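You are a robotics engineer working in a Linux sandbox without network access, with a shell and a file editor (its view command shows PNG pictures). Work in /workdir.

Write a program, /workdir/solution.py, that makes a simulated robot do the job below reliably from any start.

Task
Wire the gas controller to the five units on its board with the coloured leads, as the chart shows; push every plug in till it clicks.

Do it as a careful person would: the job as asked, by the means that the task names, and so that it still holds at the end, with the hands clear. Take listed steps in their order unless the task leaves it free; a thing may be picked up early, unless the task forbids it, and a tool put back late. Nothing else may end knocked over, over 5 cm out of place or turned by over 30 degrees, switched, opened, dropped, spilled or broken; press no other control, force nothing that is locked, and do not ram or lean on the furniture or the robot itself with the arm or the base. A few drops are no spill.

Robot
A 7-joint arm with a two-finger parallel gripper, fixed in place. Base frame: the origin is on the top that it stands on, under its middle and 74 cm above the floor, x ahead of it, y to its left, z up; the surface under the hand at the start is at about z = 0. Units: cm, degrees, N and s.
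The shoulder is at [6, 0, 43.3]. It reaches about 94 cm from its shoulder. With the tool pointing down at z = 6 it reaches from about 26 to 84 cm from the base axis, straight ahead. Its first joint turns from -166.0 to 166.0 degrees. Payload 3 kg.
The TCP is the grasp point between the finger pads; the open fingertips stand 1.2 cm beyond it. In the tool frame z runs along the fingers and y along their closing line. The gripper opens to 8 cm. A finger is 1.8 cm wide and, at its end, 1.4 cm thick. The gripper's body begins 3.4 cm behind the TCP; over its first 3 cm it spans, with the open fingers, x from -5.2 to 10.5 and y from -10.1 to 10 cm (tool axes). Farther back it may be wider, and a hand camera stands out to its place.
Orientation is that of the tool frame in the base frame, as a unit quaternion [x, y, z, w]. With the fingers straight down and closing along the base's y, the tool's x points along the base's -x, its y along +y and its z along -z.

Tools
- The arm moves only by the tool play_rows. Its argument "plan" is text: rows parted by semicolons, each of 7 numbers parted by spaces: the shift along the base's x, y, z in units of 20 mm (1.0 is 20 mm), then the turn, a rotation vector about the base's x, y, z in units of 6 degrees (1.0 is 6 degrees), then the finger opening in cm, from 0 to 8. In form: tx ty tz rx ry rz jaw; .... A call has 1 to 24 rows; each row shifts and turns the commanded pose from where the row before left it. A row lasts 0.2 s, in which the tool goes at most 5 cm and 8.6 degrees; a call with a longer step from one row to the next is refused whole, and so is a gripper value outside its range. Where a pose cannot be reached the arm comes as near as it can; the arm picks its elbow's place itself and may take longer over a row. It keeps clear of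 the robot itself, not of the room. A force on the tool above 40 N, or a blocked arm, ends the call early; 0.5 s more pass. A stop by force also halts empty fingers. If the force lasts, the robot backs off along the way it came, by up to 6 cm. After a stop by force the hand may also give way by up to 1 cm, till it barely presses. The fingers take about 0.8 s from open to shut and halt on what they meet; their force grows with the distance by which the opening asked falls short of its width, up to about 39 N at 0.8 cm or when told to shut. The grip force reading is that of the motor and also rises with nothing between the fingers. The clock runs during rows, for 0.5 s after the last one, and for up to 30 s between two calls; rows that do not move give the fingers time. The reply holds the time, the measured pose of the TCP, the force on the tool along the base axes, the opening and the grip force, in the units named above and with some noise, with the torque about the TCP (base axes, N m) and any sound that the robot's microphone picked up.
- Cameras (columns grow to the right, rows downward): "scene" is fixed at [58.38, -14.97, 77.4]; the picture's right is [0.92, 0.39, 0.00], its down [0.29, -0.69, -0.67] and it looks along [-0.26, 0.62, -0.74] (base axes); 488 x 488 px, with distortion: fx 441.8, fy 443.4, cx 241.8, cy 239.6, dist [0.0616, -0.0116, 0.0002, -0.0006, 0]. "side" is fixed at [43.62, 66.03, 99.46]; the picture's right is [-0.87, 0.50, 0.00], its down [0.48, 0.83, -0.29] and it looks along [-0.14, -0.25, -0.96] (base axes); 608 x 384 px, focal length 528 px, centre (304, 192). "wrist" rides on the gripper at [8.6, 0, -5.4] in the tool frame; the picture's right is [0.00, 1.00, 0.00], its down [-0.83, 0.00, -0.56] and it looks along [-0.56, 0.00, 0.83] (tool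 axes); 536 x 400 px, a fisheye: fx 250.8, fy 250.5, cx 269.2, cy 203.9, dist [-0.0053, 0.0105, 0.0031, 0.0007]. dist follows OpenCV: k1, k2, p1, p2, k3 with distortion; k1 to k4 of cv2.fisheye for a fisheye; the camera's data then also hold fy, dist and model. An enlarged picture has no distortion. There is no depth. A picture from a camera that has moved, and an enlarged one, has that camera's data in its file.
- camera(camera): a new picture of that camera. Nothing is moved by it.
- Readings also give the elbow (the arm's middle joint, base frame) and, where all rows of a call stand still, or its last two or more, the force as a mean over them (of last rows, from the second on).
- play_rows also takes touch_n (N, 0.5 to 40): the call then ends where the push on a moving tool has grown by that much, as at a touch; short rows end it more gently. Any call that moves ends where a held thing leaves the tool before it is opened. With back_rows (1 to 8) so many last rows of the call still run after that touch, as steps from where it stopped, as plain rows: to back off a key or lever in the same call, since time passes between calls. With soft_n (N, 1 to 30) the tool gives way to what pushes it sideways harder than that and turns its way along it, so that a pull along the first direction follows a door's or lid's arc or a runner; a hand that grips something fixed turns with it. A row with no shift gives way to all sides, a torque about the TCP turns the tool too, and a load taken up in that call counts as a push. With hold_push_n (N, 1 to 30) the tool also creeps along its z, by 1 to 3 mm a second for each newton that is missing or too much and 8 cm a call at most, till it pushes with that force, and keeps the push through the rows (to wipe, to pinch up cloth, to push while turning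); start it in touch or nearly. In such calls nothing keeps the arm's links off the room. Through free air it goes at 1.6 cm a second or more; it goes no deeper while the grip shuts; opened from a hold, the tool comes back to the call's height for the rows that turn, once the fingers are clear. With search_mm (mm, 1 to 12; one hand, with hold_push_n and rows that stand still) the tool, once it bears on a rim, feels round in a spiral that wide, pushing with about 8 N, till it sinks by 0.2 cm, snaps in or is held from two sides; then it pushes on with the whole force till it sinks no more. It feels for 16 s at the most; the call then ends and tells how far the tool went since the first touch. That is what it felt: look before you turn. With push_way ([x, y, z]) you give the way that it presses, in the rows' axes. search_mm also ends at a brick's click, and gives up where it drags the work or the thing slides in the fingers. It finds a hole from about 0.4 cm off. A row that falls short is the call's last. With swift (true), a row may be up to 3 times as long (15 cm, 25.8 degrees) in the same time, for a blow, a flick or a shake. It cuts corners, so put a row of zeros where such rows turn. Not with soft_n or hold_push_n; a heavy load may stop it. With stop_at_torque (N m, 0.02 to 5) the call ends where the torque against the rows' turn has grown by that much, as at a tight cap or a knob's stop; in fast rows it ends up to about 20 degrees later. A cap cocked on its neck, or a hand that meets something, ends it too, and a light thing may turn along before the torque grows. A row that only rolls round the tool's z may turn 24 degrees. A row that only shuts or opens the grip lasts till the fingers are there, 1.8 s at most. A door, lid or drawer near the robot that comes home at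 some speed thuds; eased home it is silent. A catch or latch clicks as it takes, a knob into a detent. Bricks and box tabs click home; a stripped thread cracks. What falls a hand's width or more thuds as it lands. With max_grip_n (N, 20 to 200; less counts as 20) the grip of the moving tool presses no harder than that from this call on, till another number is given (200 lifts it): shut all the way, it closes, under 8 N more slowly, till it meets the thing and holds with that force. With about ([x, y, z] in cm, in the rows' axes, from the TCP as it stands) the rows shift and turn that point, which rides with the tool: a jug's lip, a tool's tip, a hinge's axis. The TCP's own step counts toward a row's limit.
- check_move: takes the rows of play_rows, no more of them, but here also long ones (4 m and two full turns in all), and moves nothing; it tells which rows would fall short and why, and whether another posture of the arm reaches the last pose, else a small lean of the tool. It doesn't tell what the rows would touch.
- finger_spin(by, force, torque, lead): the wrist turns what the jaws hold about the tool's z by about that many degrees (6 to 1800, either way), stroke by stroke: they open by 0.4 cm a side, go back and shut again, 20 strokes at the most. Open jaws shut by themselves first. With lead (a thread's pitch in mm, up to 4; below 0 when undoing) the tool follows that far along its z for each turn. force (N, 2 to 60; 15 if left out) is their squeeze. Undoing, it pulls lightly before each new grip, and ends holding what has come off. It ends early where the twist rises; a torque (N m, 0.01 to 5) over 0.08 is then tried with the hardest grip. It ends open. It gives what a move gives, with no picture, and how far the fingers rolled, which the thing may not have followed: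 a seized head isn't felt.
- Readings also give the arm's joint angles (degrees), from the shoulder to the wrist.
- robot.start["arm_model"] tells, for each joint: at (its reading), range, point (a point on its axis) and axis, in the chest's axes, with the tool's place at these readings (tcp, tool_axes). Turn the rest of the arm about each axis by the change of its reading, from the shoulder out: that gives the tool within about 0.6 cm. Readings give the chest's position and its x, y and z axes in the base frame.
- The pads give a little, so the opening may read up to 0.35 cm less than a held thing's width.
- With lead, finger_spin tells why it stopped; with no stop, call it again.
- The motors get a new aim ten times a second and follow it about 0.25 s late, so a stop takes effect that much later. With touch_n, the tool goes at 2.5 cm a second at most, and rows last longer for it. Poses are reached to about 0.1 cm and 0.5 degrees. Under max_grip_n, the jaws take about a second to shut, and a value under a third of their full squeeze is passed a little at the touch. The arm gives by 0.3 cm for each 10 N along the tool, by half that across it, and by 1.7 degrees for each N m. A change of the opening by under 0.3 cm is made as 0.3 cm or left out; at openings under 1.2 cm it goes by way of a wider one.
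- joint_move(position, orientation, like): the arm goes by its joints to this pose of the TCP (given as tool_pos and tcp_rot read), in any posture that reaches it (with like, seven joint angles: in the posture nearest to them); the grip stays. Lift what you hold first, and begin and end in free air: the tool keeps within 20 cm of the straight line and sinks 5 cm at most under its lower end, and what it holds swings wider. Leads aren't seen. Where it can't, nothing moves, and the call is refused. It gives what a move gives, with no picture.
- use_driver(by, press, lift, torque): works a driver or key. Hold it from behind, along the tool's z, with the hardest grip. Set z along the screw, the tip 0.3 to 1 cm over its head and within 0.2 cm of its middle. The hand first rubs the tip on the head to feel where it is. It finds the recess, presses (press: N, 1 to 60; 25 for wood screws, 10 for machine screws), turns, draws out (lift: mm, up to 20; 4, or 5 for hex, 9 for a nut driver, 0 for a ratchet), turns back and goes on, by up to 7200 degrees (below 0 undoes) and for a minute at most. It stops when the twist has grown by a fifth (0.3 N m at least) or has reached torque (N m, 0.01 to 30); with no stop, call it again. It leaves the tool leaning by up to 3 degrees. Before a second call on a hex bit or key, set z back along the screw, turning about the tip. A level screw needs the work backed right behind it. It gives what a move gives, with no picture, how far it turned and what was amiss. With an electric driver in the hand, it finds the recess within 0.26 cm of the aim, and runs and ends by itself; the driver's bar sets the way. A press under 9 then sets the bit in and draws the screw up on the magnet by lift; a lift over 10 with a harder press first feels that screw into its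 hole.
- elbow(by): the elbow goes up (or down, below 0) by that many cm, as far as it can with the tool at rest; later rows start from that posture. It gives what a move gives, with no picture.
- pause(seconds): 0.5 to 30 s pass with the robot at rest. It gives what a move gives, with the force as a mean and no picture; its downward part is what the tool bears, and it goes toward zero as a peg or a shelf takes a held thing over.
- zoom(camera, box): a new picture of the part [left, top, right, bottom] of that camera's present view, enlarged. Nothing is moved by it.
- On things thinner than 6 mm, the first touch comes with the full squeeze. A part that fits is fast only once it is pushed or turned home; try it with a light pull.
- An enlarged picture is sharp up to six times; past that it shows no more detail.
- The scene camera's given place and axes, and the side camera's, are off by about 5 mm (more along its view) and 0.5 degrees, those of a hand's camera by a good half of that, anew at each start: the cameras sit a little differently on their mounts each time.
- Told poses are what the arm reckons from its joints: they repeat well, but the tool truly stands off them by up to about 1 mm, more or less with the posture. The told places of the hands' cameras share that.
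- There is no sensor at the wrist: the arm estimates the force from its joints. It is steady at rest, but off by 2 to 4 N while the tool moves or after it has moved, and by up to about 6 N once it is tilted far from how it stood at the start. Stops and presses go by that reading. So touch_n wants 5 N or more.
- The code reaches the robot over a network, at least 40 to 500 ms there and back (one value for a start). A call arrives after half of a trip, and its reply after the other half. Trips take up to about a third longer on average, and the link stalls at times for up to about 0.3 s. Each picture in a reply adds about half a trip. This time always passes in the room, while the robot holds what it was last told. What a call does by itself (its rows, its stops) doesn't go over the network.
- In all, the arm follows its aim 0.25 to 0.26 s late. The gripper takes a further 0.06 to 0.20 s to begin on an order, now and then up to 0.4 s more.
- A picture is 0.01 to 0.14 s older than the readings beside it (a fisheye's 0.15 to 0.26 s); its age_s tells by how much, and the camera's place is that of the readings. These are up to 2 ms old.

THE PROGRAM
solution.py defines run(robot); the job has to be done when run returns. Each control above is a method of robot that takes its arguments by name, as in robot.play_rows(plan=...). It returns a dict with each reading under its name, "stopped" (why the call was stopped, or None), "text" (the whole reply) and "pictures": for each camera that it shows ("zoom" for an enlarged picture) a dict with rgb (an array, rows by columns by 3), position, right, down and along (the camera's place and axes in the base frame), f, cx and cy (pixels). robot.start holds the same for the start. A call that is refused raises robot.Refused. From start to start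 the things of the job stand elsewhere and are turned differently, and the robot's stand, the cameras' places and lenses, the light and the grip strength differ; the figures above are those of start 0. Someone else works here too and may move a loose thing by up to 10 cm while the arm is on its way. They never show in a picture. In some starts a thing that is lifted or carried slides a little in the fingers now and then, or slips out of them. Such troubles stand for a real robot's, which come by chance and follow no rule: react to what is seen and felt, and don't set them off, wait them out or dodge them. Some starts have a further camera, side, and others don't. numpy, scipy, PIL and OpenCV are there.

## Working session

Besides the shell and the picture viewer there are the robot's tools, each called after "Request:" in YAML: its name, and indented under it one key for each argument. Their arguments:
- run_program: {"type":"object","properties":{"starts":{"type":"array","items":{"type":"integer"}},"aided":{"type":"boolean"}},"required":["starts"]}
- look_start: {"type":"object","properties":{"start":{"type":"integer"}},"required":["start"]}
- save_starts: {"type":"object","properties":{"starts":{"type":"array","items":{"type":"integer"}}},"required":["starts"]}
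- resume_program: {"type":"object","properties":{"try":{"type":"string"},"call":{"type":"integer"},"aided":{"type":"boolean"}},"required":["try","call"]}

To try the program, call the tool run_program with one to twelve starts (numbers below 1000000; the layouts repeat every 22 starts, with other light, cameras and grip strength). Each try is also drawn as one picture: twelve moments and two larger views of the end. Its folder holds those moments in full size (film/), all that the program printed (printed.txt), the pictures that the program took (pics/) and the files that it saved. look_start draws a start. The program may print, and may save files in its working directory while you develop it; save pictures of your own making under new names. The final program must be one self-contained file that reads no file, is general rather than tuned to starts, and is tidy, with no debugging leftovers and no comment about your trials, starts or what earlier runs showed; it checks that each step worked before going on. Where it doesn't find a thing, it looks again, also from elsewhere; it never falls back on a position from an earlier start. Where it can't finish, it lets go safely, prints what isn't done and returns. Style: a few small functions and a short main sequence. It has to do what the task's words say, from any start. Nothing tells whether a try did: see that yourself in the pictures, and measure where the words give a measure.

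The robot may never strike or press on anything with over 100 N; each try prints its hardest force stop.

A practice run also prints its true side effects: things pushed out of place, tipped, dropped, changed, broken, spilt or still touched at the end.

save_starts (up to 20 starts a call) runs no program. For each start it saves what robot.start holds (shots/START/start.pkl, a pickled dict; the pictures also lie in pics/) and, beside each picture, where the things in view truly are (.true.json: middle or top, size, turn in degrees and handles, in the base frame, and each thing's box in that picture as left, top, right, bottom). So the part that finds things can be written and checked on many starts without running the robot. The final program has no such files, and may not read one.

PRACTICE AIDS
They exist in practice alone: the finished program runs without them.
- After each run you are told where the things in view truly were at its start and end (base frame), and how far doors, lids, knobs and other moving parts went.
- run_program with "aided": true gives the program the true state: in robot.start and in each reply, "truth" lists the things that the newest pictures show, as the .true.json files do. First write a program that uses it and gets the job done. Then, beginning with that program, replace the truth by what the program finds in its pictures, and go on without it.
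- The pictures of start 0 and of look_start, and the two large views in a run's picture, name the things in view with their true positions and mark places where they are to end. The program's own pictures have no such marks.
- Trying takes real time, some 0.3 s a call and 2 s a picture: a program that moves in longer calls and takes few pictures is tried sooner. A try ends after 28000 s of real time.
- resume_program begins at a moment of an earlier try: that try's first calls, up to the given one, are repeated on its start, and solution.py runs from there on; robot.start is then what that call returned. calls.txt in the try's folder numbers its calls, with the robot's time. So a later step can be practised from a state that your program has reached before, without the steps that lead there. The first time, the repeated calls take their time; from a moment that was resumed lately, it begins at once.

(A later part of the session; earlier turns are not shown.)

```bash
cd /workdir; echo S18; awk '$1<=135 || $1>=318 && $1<=390 || $1>=615' runs/035_start18/notes.txt | grep -v " rock \| socket \| hold " | cut -c1-150
```

```text
S18
19 board [20.04 44.91  0.  ] -0.12 [-0.37  0.18  0.54 -0.02 -0.28 -0.15]
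26 loose g(23,-23) g(27,24) w(14,-27) w(16,20) r(9,-20) y(5,13) b(2,-13) r(7,27) b(5,34) y(5,-34) 
26 == blue to 15 0
30 close blue m0.88  err [ 0.02 -0.05  0.01] yaw -34.4 pitch -0.2/90 z0.9
52 grasp [ 77.76   7.   -11.8 ] gap 1.51 [-0.2  0.5  2.5] cover 0.00 
54 lay [ 4.95 33.9   0.91] -> [19.  14.5  0.8] -20
66 turn over [array([103.72,   0.  ,  22.  ]), array([103.72,   0.  , -44.  ])] err [ 0.01 -0.02 -0.14] yaw 90.7 pitch -4.1/89 z0.9
72   ends 2.67 [-1.1  0.7  2. ] [ 0.01  0.04 -0.02]
74   rolled 2.67
85 loose g(27,24) g(23,-23) w(14,-27) w(16,20) b(2,-19) b(20,17) r(9,-20) y(6,14) r(7,27) y(5,-33) 
85 == yellow to 30 0
89 close yellow m0.90  err [-0.04  0.01  0.02] yaw 1.1 pitch -1.0/90 z0.8
95    ! row 10: TOUCH [-0.7, -0.5, 3.6] [25.7 58.2  2.5]
95 grasp [-94.78 -17.    -0.96] gap 0 [-0.7 -0.5  3.6] cover 0.00 BAD
107 loose g(23,-23) g(27,24) w(16,20) w(14,-27) b(20,17) b(2,-19) r(9,-20) y(5,14) r(7,27) y(5,-34) 
107 == yellow to 30 1
111 close yellow m0.90  err [-0.05 -0.04  0.03] yaw 0.4 pitch -1.1/90 z0.8
118    ! row 10: TOUCH [-0.9, -0.9, 5.3] [25.7 58.1  2.5]
118 grasp [-94.5  -17.    -1.05] gap 0 [-0.9 -0.9  5.3] cover 0.00 BAD
130 loose g(23,-23) g(27,24) w(16,20) w(14,-27) b(20,17) b(2,-19) r(9,-20) y(5,14) r(7,27) y(5,-34) 
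130 == red to 23 0
134 close red m1.00  err [-0.04 -0.02 -0.02] yaw 1.6 pitch -1.6/90 z0.8
321 loose g(23,-23) g(27,24) b(25,17) y(5,14) y(5,-33) b(1,-23) 
321 == blue to 15 1
325 close blue m0.86  err [-0.02 -0.05  0.12] yaw 90.8 pitch -11.2/79 z1.1
333 grasp [-95.09   0.    -3.17] gap 1.51 [-0.3 -0.4  2.4] cover 0.00 
335 lay [25.44 16.7   1.28] -> [21.25 13.25  0.8 ] -24
348 turn over None err [-0.13 -0.03  0.18] yaw 72.1 pitch -0.7/90 z0.9
355 loose g(23,-23) g(27,24) b(22,16) y(6,14) b(1,-22) y(5,-33) 
355 == blue to 15 2
359 close blue m0.83  err [-0.12 -0.04  0.16] yaw 72.0 pitch -2.1/90 z0.9
367 grasp [-89.86   0.     5.86] gap 1.51 [-1.3  0.4  2.3] cover 0.00 
369 lay [22.16 16.49  1.08] -> [20.  14.   0.8] -27
382 turn over None err [-0.13 -0.    0.12] yaw 74.9 pitch -0.1/90 z0.9
389 loose g(23,-23) g(27,24) b(21,17) y(5,14) y(5,-34) b(1,-23) 
389 == green to -16 0
617 loose b(22,19) b(3,-19) 
617 == blue to 15 5
621 close blue m0.82  err [-0.09 -0.08  0.13] yaw 119.5 pitch -1.6/90 z0.9
629 grasp [-94.39   0.     6.4 ] gap 1.51 [-1.   0.3  1.5] cover 0.00 
631 lay [21.76 18.92  1.04] -> [20.75 13.5   0.8 ] -25
642 turn over None
649 loose b(22,19) b(3,-19) 
649 == blue to 3 0
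653 close blue m0.92  err [0.12 0.11 0.08] yaw 42.7 pitch -0.9/90 z0.9
653 nograsp
661    ! row 8: TOUCH [-0.5, -3.2, 2.1] [23.7 30.9  2.6]
661 shift 3 15 [-98.18   0.   -32.  ] gap 0
671 loose b(22,19) b(3,-19) 
671 == blue to 3 1
675 close blue m0.93  err [0.15 0.12 0.08] yaw 42.5 pitch -1.0/90 z0.9
675 nograsp
683    ! row 7: TOUCH [-1.2, -0.4, 3.4] [23.8 31.   2.8]
683 shift 3 15 [-98.39   0.   -32.  ] gap 0
693 loose b(22,19) b(3,-19) 
693 == blue to 3 2
697 close blue m0.93  err [0.14 0.14 0.13] yaw 42.4 pitch -1.1/90 z0.9
697 nograsp
706 shift 3 15 [-98.47   0.   -22.  ] gap 0.33
708 lay [  3.08 -19.05   1.08] -> [ 17.5  -27.25   0.8 ] 3
722 loose b(16,16) b(18,-27) 
722 == blue to 3 3
726 close blue m0.85  err [0.18 0.04 0.16] yaw -90.3 pitch -2.4/88 z0.9
734 grasp [-98.22   0.    -9.57] gap 1.51 [-1.5  1.   2. ] cover 0.00 
736 lay [ 17.88 -27.03   1.07] -> [ 19.  -30.    0.8] 11
748 turn over [array([-190.66,    0.  ,   22.  ]), array([-190.66,    0.  ,  -44.  ])] err [0.2  0.04 0.18] yaw -33.7 pitch -0.5/90 z0.9
754    ! w 4 (row 4: joint 6 at its end (1 is at the shoulder); short by 0.4 cm and 0.0 degrees) [-0.5, -0.6, 2.0] [38.9 16.7  4.5]
754   ends 0 [-0.5 -0.6  2. ] [0.02 0.02 1.8 ]
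758 untwist [ 72.  30. -32. 164.   6. -24.  50.]
760    -> [  38.    5.    9.  130.   -1.   45. -132.]
766 loose b(16,15) b(19,-28) 
766 == blue to 15 6
770 close blue m0.98  err [-0.04 -0.08 -0.04] yaw 0.3 pitch -1.1/90 z0.8
778 grasp [-120.54    0.      6.86] gap 1.71 [-2.1  1.3  6.4] cover 0.00 
792  push [-0.15  0.05  0.04] 1 [  65.   52.    9.  103.   -5.   27. -104.]
806 loose b(19,-22) 
806 == blue to 3 4
810 close blue m0.86  err [ 0.18 -0.    0.16] yaw -90.0 pitch -3.0/89 z0.9
818 grasp [-93.89   0.    -9.03] gap 1.51 [1.2 0.1 3.6] cover 0.00 
820 lay [ 18.72 -22.41   1.08] -> [ 19.25 -24.     0.8 ] 28
824    ! row 8: TOUCH [-1.7, -0.4, 3.3] [39.  21.4  2.1]
832 turn over [array([-182.75,    0.  ,  -44.  ]), array([-182.75,    0.  ,   22.  ])] err [0.15 0.02 0.12] yaw -42.7 pitch -3.4/90 z0.9
839   ends 2.66 [-0.5 -1.8  3.3] [-0.02 -0.03  0.02]
841   rolled 2.66
842    ! row 6: TOUCH [-1.1, 0.4, 3.0] [38.6 21.4  3. ]
846 untwist [ 91.  37. -36. 140. 135.   1. -70.]
848    -> [  47.    5.   -0.  130.    0.   45. -133.]
854 loose b(20,-23) 
854 == blue to 3 5
858 close blue m0.85  err [ 0.12 -0.03  0.11] yaw -34.6 pitch -2.4/90 z0.9
866 grasp [-91.5   0.   -9.6] gap 1.51 [0.7 0.2 2.4] cover 0.00 
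868 lay [ 20.29 -23.15   1.02] -> [ 20.25 -23.5    0.8 ] 28
880 turn over [array([-179.89,    0.  ,   22.  ]), array([-179.89,    0.  ,  -44.  ])] err [0.11 0.02 0.18] yaw -37.9 pitch -3.4/90 z0.9
887   ends 2.66 [-1.2  1.9  2.1] [0.04 0.01 0.03]
889   rolled 2.66
901 loose b(20,-23) 
901 == blue to 3 6
905 close blue m0.86  err [0.12 0.09 0.13] yaw -32.4 pitch -2.5/90 z0.9
913 grasp [-95.32   0.    -9.51] gap 1.51 [-0.3  1.3  2.6] cover 0.00 
915 lay [ 20.32 -23.26   1.04] -> [ 20.25 -23.5    0.8 ] 31
927 turn over [array([-179.47,    0.  ,  -44.  ]), array([-179.47,    0.  ,   22.  ])] err [0.09 0.07 0.16] yaw -37.5 pitch -3.2/90 z0.9
934   ends 2.66 [-1.  -3.6  2.5] [-0.01 -0.04  0.05]
936   rolled 2.66
937    ! row 6: TOUCH [-0.4, 0.7, 1.2] [39.7 21.4  3. ]
```

```bash
cd /workdir && echo S21; awk '$1<=180 || $1>=580 && $1<=750' runs/035_start21/notes.txt | grep -v " rock \| socket \| hold " | cut -c1-150; echo S12;  awk '$1>=288 && $1<=420 || $1>=686' runs/035_start12/notes.txt | grep -v " rock \| socket \| hold " | cut -c1-150
```

```text
S21
19 board [20.06 45.    0.  ] -0.02 [-0.15  0.29  0.29  0.16 -0.19  0.07]
26 loose g(23,-24) g(29,23) w(14,-39) w(2,7) y(12,17) r(10,-15) b(3,16) r(10,32) y(7,-29) b(5,-31) 
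26 == blue to 15 0
30 close blue m1.00  err [0.03 0.01 0.01] yaw 2.0 pitch -1.5/90 z0.8
30 nograsp
39 loose g(23,-24) g(29,23) y(12,17) w(14,-39) w(2,7) r(10,-15) b(3,16) r(10,32) b(5,-31) y(7,-29) 
39 == blue to 15 1
43 close blue m1.00  err [ 0.02 -0.06  0.08] yaw 2.3 pitch -1.9/90 z0.8
43 nograsp
52 loose g(23,-24) g(29,23) y(12,17) w(14,-39) w(2,7) r(10,-15) b(3,16) r(10,32) b(5,-31) y(7,-29) 
52 == white to -26 0
56 close white m1.00  err [ 0.1  -0.1  -0.12] yaw -1.4 pitch -1.2/90 z0.8
64 grasp [-79.36   0.   -20.8 ] gap 1.73 [-1.1 -1.1 -0.8] cover 0.00 
78  push [0.55 0.01 0.02] 0 [ 99.  40. -34. 154.  94.  37. -26.]
97 loose g(23,-24) g(29,23) y(12,17) w(3,8) b(3,16) r(10,32) y(7,-30) r(10,-15) b(5,-31) 
97 == white to -3 0
101 close white m0.89  err [-0.01 -0.13  0.14] yaw 0.8 pitch -0.1/90 z1.2
108    ! row 2: the force on the tool passed its limit at 40 N (the readings are from af [-2.1, -2.8, 1.1] [23.2 52.6  2.6]
109 grasp [-76.13 -12.     7.9 ] gap 1.5 [-2.1 -2.8  1.1] cover 0.00 
111 lay [3.14 7.8  1.34] -> [16.25 14.75  0.8 ] -34
123 turn over [array([168.11,   0.  ,  22.  ]), array([168.11,   0.  , -44.  ])] err [-0.02  0.01  0.01] yaw 1.1 pitch -2.5/90 z0.8
130   ends 2.66 [-0.1 -1.9 -0.7] [-0.    0.   -0.05]
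132   rolled 2.66
144 loose g(29,23) g(23,-24) w(14,16) b(3,16) y(12,17) r(10,32) y(7,-30) r(10,-15) b(5,-31) 
144 == white to -3 1
148 close white m1.00  err [-0.02 -0.07 -0.01] yaw 1.8 pitch -2.3/90 z0.8
148 nograsp
157 shift 2 15 [-98.2   0.    8. ] gap 0.29
159 lay [13.55 15.55  1.02] -> [18.75 13.75  0.8 ] -16
173 short 9
179 loose w(19,14) g(23,-24) g(29,23) b(3,16) y(12,17) r(10,32) b(5,-31) y(7,-30) r(10,-15) 
179 == white to -3 2
583 loose b(22,-33) b(2,5) 
583 == blue to 3 1
587 close blue m0.74  err [ 0.18 -0.08  0.01] yaw -102.6 pitch -16.8/71 z1.2
595 grasp [-125.61    0.      4.75] gap 1.54 [ 0.  -3.8  0.8] cover 0.00 
597 lay [ 22.36 -32.53   1.31] -> [ 24.  -30.    0.8] 68
609 turn over [array([-192.47,    0.  ,   22.  ]), array([-192.47,    0.  ,  -44.  ])] err [ 0.14  0.04 -0.  ] yaw -106.5 pitch -17.6/70 z1.3
612    ! w 13 (row 13: joint 6 at its end (1 is at the shoulder); short by 0.4 cm and 0.0 degrees) [0.4, -2.9, -0.7] [44.2 10.4  6. ]
612   ends 0 [ 0.4 -2.9 -0.7] [ 0.19 -0.07  3.28]
616 untwist [ 53.  31. -30. 161.  -1. -26.  43.]
618    -> [  48.    6.   -1.  129.    0.   45. -133.]
624 loose b(2,3) b(25,-35) 
624 == blue to 3 2
628 close blue m0.81  err [ 0.17 -0.07 -0.06] yaw -109.2 pitch -17.4/70 z1.3
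636 grasp [-105.19    0.      5.41] gap 1.54 [-0.2 -1.2 -0.1] cover 0.00 
638 lay [ 24.62 -34.63   1.34] -> [ 24.  -30.    0.8] 49
642    ! row 7: TOUCH [0.1, -1.3, -0.3] [43.7 15.5  1.9]
650 turn over [array([-190.44,    0.  ,  -44.  ]), array([-190.44,    0.  ,   22.  ])] err [ 0.15  0.   -0.1 ] yaw -115.4 pitch -19.5/69 z1.4
657   ends 2.69 [-0.8 -4.1  2.3] [-0.01  0.01 -0.01]
659   rolled 2.69
660    ! row 4: TOUCH [1.1, -3.7, -2.5] [42.8 10.7  3.2]
664 untwist [ 82.  38. -43. 145. 135.  10. -76.]
666    -> [  47.    5.    1.  130.   -0.   45. -132.]
672 loose b(22,-35) b(2,2) 
672 == blue to 3 3
676 close blue m0.78  err [ 0.1  -0.01 -0.06] yaw -100.8 pitch -17.3/71 z1.3
684 grasp [-106.78    0.      5.27] gap 1.54 [ 0.1 -1.9  0.2] cover 0.00 
686 lay [ 22.1  -34.48   1.34] -> [ 24.  -30.    0.8] 52
698 turn over [array([-181.09,    0.  ,   22.  ]), array([-181.09,    0.  ,  -44.  ])] err [0.12 0.03 0.02] yaw -98.1 pitch -17.3/71 z1.2
705   ends 2.66 [-1.8 -3.   0.7] [-0.09 -0.   -0.03]
707   rolled 2.66
708    ! row 6: TOUCH [-2.8, -2.8, 1.1] [45.1 10.3  2.6]
719 loose b(2,2) b(23,-36) 
719 == blue to 15 6
723 close blue m0.79  err [ 0.06  0.07 -0.02] yaw 5.4 pitch -0.4/90 z0.9
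723 nograsp
732 shift 10 15 [-45.61   0.     0.  ] gap 0.29
734 lay [0.27 0.23 0.65] -> [15.5 10.   0.8] -35
748 loose b(19,-28) b(8,0) 
748 == blue to 3 4
S12
291 loose y(27,21) y(18,-11) w(16,15) g(12,-37) g(20,9) 
291 == white to -3 0
295 close white m0.86 covered err [-0.14  0.01 -0.06] yaw 1.4 pitch -2.5/90 z0.8
303    ! row 10: TOUCH [1.8, 1.3, 3.7] [35.3 53.8  1.8]
305 shift 4 15 [-145.5    0.     8. ] gap 0.36
307 lay [15.81 14.81  0.81] -> [24.5  10.75  0.8 ] 23
321 loose y(26,21) g(19,9) y(18,-12) w(21,12) g(12,-37) 
321 == white to -3 1
325 close white m0.80  err [-0.07  0.09 -0.07] yaw 89.5 pitch -16.4/72 z1.2
333 grasp [-51.4  -17.    -1.36] gap 1.54 [0.4 1.2 1.5] cover 0.00 
335 lay [20.91 11.61  1.22] -> [24.  11.   0.8] -70
346 turn over None err [-0.04 -0.24 -0.03] yaw -8.6 pitch -15.7/79 z1.4
353 loose y(26,21) y(18,-12) w(21,13) g(12,-37) g(20,10) 
353 == white to -3 2
357 close white m0.82  err [ 0.02 -0.16  0.01] yaw -9.6 pitch -11.4/79 z1.4
365 grasp [-167.54    0.     -3.37] gap 2.24 [2.9 0.2 0.7] cover 0.00 BAD
377    ! row 10: TOUCH [1.4, 0.3, 1.7] [36.7 51.7  2.1]
377 shift 6 15 [-103.54    0.      8.  ] gap 0
387 loose y(26,21) w(21,13) y(18,-12) g(12,-37) g(19,9) 
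387 == white to -3 3
391 close white m0.80  err [-0.03 -0.14 -0.02] yaw -8.6 pitch -13.6/78 z1.4
398 grasp [-164.47    0.     -5.6 ] gap 2.24 [1.9 1.5 2. ] cover 0.00 BAD
409    ! row 9: TOUCH [2.1, 1.1, 2.9] [36.6 50.7  2.1]
409 shift 7 15 [-100.47    0.      8.  ] gap 0
419 loose y(26,21) w(21,13) y(18,-12) g(12,-37) g(19,9) 
419 == yellow to 30 1
688 loose w(15,14) 
688 == white to -3 4
692 close white m1.00  err [-0.09 -0.15 -0.02] yaw -1.2 pitch -2.3/88 z1.2
699 grasp [-140.11    0.      5.73] gap 2.24 [1.2 3.4 1.5] cover 0.00 BAD
710    ! row 10: TOUCH [0.9, 1.7, 3.2] [34.2 47.5  1.8]
710 shift 10 15 [-76.11   0.     0.  ] gap 0
720 loose w(15,14) 
720 == white to -3 5
724 close white m0.74  err [-0.12 -0.22  0.05] yaw 0.4 pitch -6.8/89 z1.2
731 grasp [-138.5     0.      1.23] gap 2.26 [0.5 0.1 1.4] cover 0.00 BAD
743 shift 4 15 [-82.5   0.    8. ] gap 0.32
745 lay [12.35 14.15  1.11] -> [17.5  14.25  0.8 ] -29
749    ! row 8: TOUCH [0.8, 0.6, 4.7] [35.4 53.6  1.8]
759 loose w(14,14) 
759 == white to -3 6
763 close white m0.89  err [-0.05  0.02 -0.  ] yaw 51.3 pitch -21.6/67 z1.4
771 grasp [-61.63   0.   -13.59] gap 1.52 [0.9 1.2 0.7] cover 0.00 
773 lay [14.09 14.43  1.52] -> [18.25 14.    0.8 ] -51
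785 turn over [array([141.55,   0.  ,  22.  ]), array([141.55,   0.  , -44.  ])] err [-0.09 -0.02 -0.03] yaw -3.5 pitch -26.5/65 z1.3
792   ends 0.0 [ 2.  -0.2  0.9] [-0.03 -0.06 -0.06]
803 loose w(17,14) 
803 == white to -3 7
807 close white m0.81  err [-0.07 -0.23 -0.1 ] yaw 0.2 pitch -4.4/90 z1.2
814 grasp [-145.71    0.      3.57] gap 2.24 [1.7 2.5 2.5] cover 0.00 BAD
826 shift 4 15 [-93.71   0.     8.  ] gap 0.36
828 lay [14.24 15.44  1.01] -> [19.25 13.5   0.8 ] -21
829    ! row 6: TOUCH [-2.7, 11.1, -4.4] [32.9 51.3 10.9]
843 loose w(16,14) 
843 == white to -3 8
847 close white m1.00  err [-0.08 -0.14 -0.04] yaw -3.4 pitch -27.6/65 z1.3
855 grasp [-125.29    0.    -19.58] gap 1.73 [3.6 0.3 0.7] cover 0.00 
867    ! row 5: TOUCH [4.9, 0.8, 0.5] [23.9 41.7  4.3]
869  push [-0.01  0.06  0.12] 0 [  65.   38.    5.  138.   19.    6. -130.]
```

```bash
cd /workdir; cat mk.sh; wc -l src/*; cat src/00_head.py src/10_geo.py src/20_hand.py src/30_area.py
```

```text
cd /workdir; (cat src/*; echo; echo 'def note(*a,**k): print(*a)') > lib.py; cat src/* $1 dev.py > solution.py; python -m py_compile solution.py
   34 src/00_head.py
   40 src/10_geo.py
  140 src/20_hand.py
   31 src/30_area.py
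   70 src/35_board.py
  130 src/40_plugs.py
   41 src/45_chart.py
   62 src/50_room.py
  190 src/55_look.py
  282 src/60_act.py
   73 src/70_main.py
 1093 total
"""Wire the gas controller to its five units as the chart shows.

Lengths are in cm and angles in degrees. A pose is a pair (position, rotation matrix).
"""
import itertools
from collections import Counter, namedtuple

import cv2
import numpy as np
from scipy import ndimage
from scipy.optimize import least_squares, linear_sum_assignment
from scipy.spatial.transform import Rotation

UP = np.array([0.0, 0.0, 1.0])
BOARD_TOP, UNIT_TOP = 1.2, 5.2
CAMERA_AXES = ('right', 'down', 'along')
SOCKET_Z, SOCKET_SIZE, PORT_PITCH = 3.4, np.array([1.29, 0.9]), 3.2
BODY, NOSE = ((0, 0, 0), (1.4, 0.9, 0.8)), ((1.93, 0, 0), (0.53, 0.6, 0.4))
BOOT, CORD = ((-1.9, 0, 0), (0.5, 0.4, 0.4)), ((-3.4, 0, 0), (1.1, 0.25, 0.25))
BOOT_CONE = ((-1.47, 0.43), (-2.4, 0.24))
COLOURS = ('green', 'white', 'red', 'blue', 'yellow')
ON_TABLE, ANYWHERE = (1, 1, 0.1, 3, 3, 20), (1, 1, 1, 15, 15, 20)
IN_FINGERS, IN_SOCKET = (0.4, 0.1, 0.2, 0.5, 4, 0.5), (0.5, 0.1, 0.03, 0.5, 1, 1)
FITTING_TOPS = (5.6, 6.1, 7.0, 6.4, 7.6)
SOCKET_VIEWS = ((6, 0, 11, 0, 10), (6, -22, 11, 0, 10), (7, -12, 13, -40, 0), (7, 12, 13, 35, 0), (6, 23, 11, 0, 10), (0, 0, 16, 0, -10))
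HOME_DEPTH, PAD_MIDDLE, TRAVEL_Z, LEAD_LENGTH = 1.45, 0.5, 12.0, 46.5
FLAT_GAP, SIDE_GAP, SNAG_N, MOST_TURNS = 1.72, 1.52, 12, 24
SURVEY_VIEWS = ((20, 0, 17, 0.25), (16, 4, 19, 0.25), (24, -4, 19, 0.12))
OPEN_FINGERS = (((0, -6.3, -3.3), (1.0, 2.3, 4.5)), ((0, 6.3, -3.3), (1.0, 2.3, 4.5)))
NUDGES = ((0, 0), (0.1, 0.35), (-0.1, -0.35))

Plug = namedtuple('Plug', 'colour place axes')
Grasp = namedtuple('Grasp', 'position angles jaw')
CordPoint = namedtuple('CordPoint', 'length place way pic')


# ---------------------------------------------------------------- geometry

def turn(axis, degrees):
    return Rotation.from_euler(axis, degrees, degrees=True).as_matrix()


def heading(v):
    return np.degrees(np.arctan2(v[1], v[0]))


def wrap(degrees):
    return (degrees + 180.0) % 360.0 - 180.0


def grid(*axes):
    return np.stack(np.meshgrid(*axes, indexing='ij'), -1).astype(float)


def project(pic, points):
    """Pixels (column, row) of base-frame points in a picture."""
    c = (np.asarray(points, float) - pic['position']) @ np.array([pic['right'], pic['down'], pic['along']]).T
    if pic.get('model') == 'fisheye':
        r = np.hypot(c[..., 0], c[..., 1]) + 1e-9
        t = np.arctan2(r, c[..., 2])
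        scale = t * np.polyval([*pic['dist'][::-1], 1], t * t) / r
    else:
        scale = 1 / np.maximum(c[..., 2], 1e-3)
        if pic.get('model'):
            r2 = np.minimum((c[..., 0] ** 2 + c[..., 1] ** 2) * scale ** 2, 1.0)
            scale = scale * (1 + pic['dist'][0] * r2 + pic['dist'][1] * r2 ** 2)
    return c[..., :2] * scale[..., None] * [pic['f'], pic.get('fy', pic['f'])] + [pic['cx'], pic['cy']]


def sample(pic, points, image=None):
    """What the picture shows at a 2-D array of points; zero outside it."""
    uv = np.clip(project(pic, points), -9, 9999).astype(np.float32)
    image = pic['rgb'] if image is None else image
    return cv2.remap(image.astype(np.float32), uv[..., 0], uv[..., 1], cv2.INTER_LINEAR)


# ---------------------------------------------------------------- the hand

def tool_rotation(angles):
    """Fingers down, camera side toward yaw; roll lifts the side left of that, lean lowers the camera side."""
    return Rotation.from_euler('ZXY', angles, degrees=True).as_matrix() * [1, -1, -1]


def tool_angles(rotation):
    return Rotation.from_matrix(rotation * [1, -1, -1]).as_euler('ZXY', degrees=True)


class Hand:
    """The robot, with its commanded pose, its last readings and its corrected hand camera."""

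    def __init__(self, robot):
        self.robot, self.now, self.jaw, self.snaps, self.pops = robot, robot.start, 8.0, 0, 0
        self.lens = robot.start['pictures']['wrist']
        position, rotation = self.pose()
        self.mount = rotation.T @ (self.lens['position'] - position)
        self.mount_axes = np.array([self.lens[k] for k in CAMERA_AXES]) @ rotation
        self.mount_error = np.zeros(6)
        self.shoulder = np.array(robot.start['arm_model']['point'][0])
        self.wrist_middle = np.mean(robot.start['arm_model']['range'][6])
        self.accept_pose()

    def pose(self):
        return np.array(self.now['tool_pos'], float), Rotation.from_quat(self.now['tcp_rot']).as_matrix()

    def force(self):
        return np.array(self.now['ft_force'], float)

    def accept_pose(self):
        self.position, rotation = self.pose()
        self.angles = tool_angles(rotation)

    def bearing(self, position):
        return heading(position - self.shoulder)

    def wrist_angle(self, position, yaw, near=0.0):
        """How far the last joint stands from the middle of its range at a pose, if the arm isn't twisted."""
        return near + wrap(self.bearing(position) - yaw + 180 - self.wrist_middle - near)

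    def rows(self, poses, step, turn_step):
        """Rows that lead through the poses (position, angles), and the angles that they end at."""
        rows, here, now = [], self.position, self.angles
        wrist = self.wrist_angle(here, now[0], self.now['joint angles'][6] - self.wrist_middle)
        for position, angles in poses:
            position, angles = np.array(position, float), np.array(angles, float)
            swing = wrap(angles[0] - now[0])
            wrist += wrap(self.bearing(position) - self.bearing(here)) - swing
            long_way = 360 * np.sign(wrist) * (abs(wrist) > 195 and abs(swing) > 10)
            wrist, angles[0] = wrist - long_way, now[0] + swing + long_way
            n = int(np.ceil(max(1, np.linalg.norm(position - here) / step, np.linalg.norm(angles - now) / turn_step)))
            path = [tool_rotation(a) for a in np.linspace(now, angles, n + 1)]
            rows += [self.row((position - here) / n, Rotation.from_matrix(b @ a.T).as_rotvec(degrees=True))
                     for a, b in zip(path, path[1:])]
            here, now = position, angles
        return rows, now

    def row(self, shift=(0, 0, 0), twist=(0, 0, 0)):
        return ' '.join('%.4f' % v for v in [*np.divide(shift, 2), *np.divide(twist, 6), self.jaw])

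    def still(self, count):
        return [self.row()] * count

    def play(self, rows, **options):
        self.now = self.robot.play_rows(plan='; '.join(rows), **options)
        self.snaps += 'snap' in self.now['text']
        self.pops += 'pop' in self.now['text']
        return not self.now['stopped'] and 'out of reach' not in self.now['text']

    def can_reach(self, *poses):
        return 'fall short' not in self.robot.check_move(plan='; '.join(self.rows(poses, 40, 45)[0]))['text']

    def go(self, position, angles=None, step=4.0, turn_step=7.5, **options):
        """Move in a straight line. False if the arm was stopped or fell short."""
        position = np.array(position, float)
        rows, angles = self.rows([(position, self.angles if angles is None else angles)], step, turn_step)
        rows += self.still(2)
        if not all(self.play(part, **options) for part in np.array_split(rows, -(-len(rows) // 24))):
            self.accept_pose()
            return False
        self.position, self.angles = position, angles
        return True

    def settle(self, position, angles):
        """Go to a pose in free air, and take out what is left of the error."""
        if not self.go(position, angles):
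            return False
        self.accept_pose()
        return self.go(position, angles)

    def rise(self, z=TRAVEL_Z, **options):
        return self.go([*self.position[:2], max(z, self.position[2])], **options)

    def untwist(self, position, angles):
        """Bring the arm back to its plain posture if it has wound itself up; the pose must be in free air."""
        joints = self.now['joint angles']
        if abs(joints[2]) > 60 or abs(joints[4]) > 85 or joints[5] < 0:
            note('untwist', np.round(self.now['joint angles']))
            self.rise(position[2])
            like = [self.bearing(position), 0, 0, 125, 0, 45, self.wrist_middle + self.wrist_angle(position, angles[0])]
            orientation = Rotation.from_matrix(tool_rotation(angles)).as_quat()
            self.now = self.robot.joint_move(position=position.tolist(), orientation=orientation.tolist(), like=[*map(float, like)])
            self.accept_pose()
            note('   ->', np.round(self.now['joint angles']))

    def gap(self):
        return self.now['finger_gap']

    def grip(self, jaw):
        self.jaw = jaw
        self.play(self.still(4))
        return self.gap()

    def camera_at(self, pose, error):
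        shifted = Rotation.from_rotvec(error[3:], degrees=True).apply(self.mount_axes) @ pose[1].T
        return dict(zip(CAMERA_AXES, shifted), position=pose[0] + pose[1] @ (self.mount + error[:3]))

    def corrected(self, pic, error=None):
        """The picture with the camera's place put right by the measured error of its mount."""
        error = self.mount_error if error is None else error
        told, rotation = pic['told'], pic['pose'][1]
        twist = Rotation.from_rotvec(rotation @ error[3:], degrees=True)
        axes = {k: twist.apply(told[k]) for k in CAMERA_AXES}
        return {**pic, **axes, 'position': told['position'] + rotation @ error[:3]}

    def look(self, at=None, reach=None):
        """A hand-camera picture: the whole view, or enlarged to so many cm around a point."""
        if at is None:
            pic = self.robot.camera(camera='wrist')['pictures']['wrist']
        else:
            view = {**self.lens, **self.camera_at(self.pose(), self.mount_error)}
            half = float(np.clip(view['f'] * np.arctan(reach / np.linalg.norm(at - view['position'])), 45, 150))
            middle = np.clip(project(view, at), half, np.array(view['rgb'].shape[1::-1]) - half)
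            box = [int(v) for v in (*(middle - half), *(middle + half))]
            pic = self.robot.zoom(camera='wrist', box=box)['pictures']['zoom']
        return self.corrected({**pic, 'told': pic, 'pose': self.pose()})


def board_guesses(pics):
    """Likely poses of the board, best first, from its outline and colours in the fixed cameras."""
    span, near = np.arange(-100.0, 101), grid(np.arange(-40, 41), np.arange(-40, 41))
    maps = np.zeros((4, len(span), len(span)), np.float32)
    for pic in pics:
        r, g, b = np.log(cv2.blur(pic['rgb'], (3, 3)) + 8.0).transpose(2, 0, 1)
        red = (r - g > 0.2) & (r - g > 1.3 * (g - b))
        if not red.any():
            continue
        wood = (g - b > 0.35) & (r - g > 0.18) & ~red
        grey, light = (abs(r - g) < 0.2) & (abs(g - b) < 0.3), g - np.median(g[red])
        for k, (mask, z) in enumerate([(red, 0), (wood, BOARD_TOP), (grey & (light > 0.2), UNIT_TOP), (light < -0.2, UNIT_TOP)]):
            maps[k] += sample(pic, grid(span, span, [z])[:, :, 0], mask)
    guesses = []
    for yaw in range(-180, 180, 4):
        u, v = (near @ turn('z', yaw)[:2, :2]).transpose(2, 0, 1)
        board = (u > -10) & (u < 0) & (abs(v - 2) < 32)
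        front = (u > 1) & (u < 20) & (abs(v - 2) < 34)
        box = board & (u > -8) & (abs(v) < 8)
        units = board & (u > -4) & (abs(v) > 12)
        kernels = [front / front.sum() - board / board.sum(), 2 * board / board.sum(), box / box.sum(), units / units.sum()]
        score = sum(cv2.filter2D(m, -1, k, borderType=cv2.BORDER_CONSTANT) for m, k in zip(maps, kernels))
        i, j = np.unravel_index(score.argmax(), score.shape)
        guesses.append((score[i, j], np.array([span[i], span[j], 0.0]), yaw))
    best = []
    for _, origin, yaw in sorted(guesses, key=lambda g: -g[0]):
        if all(np.linalg.norm(origin - o) > 12 or abs(wrap(yaw - y)) > 20 for o, y in best):
            best.append((origin, yaw))
    return best[:3]
```

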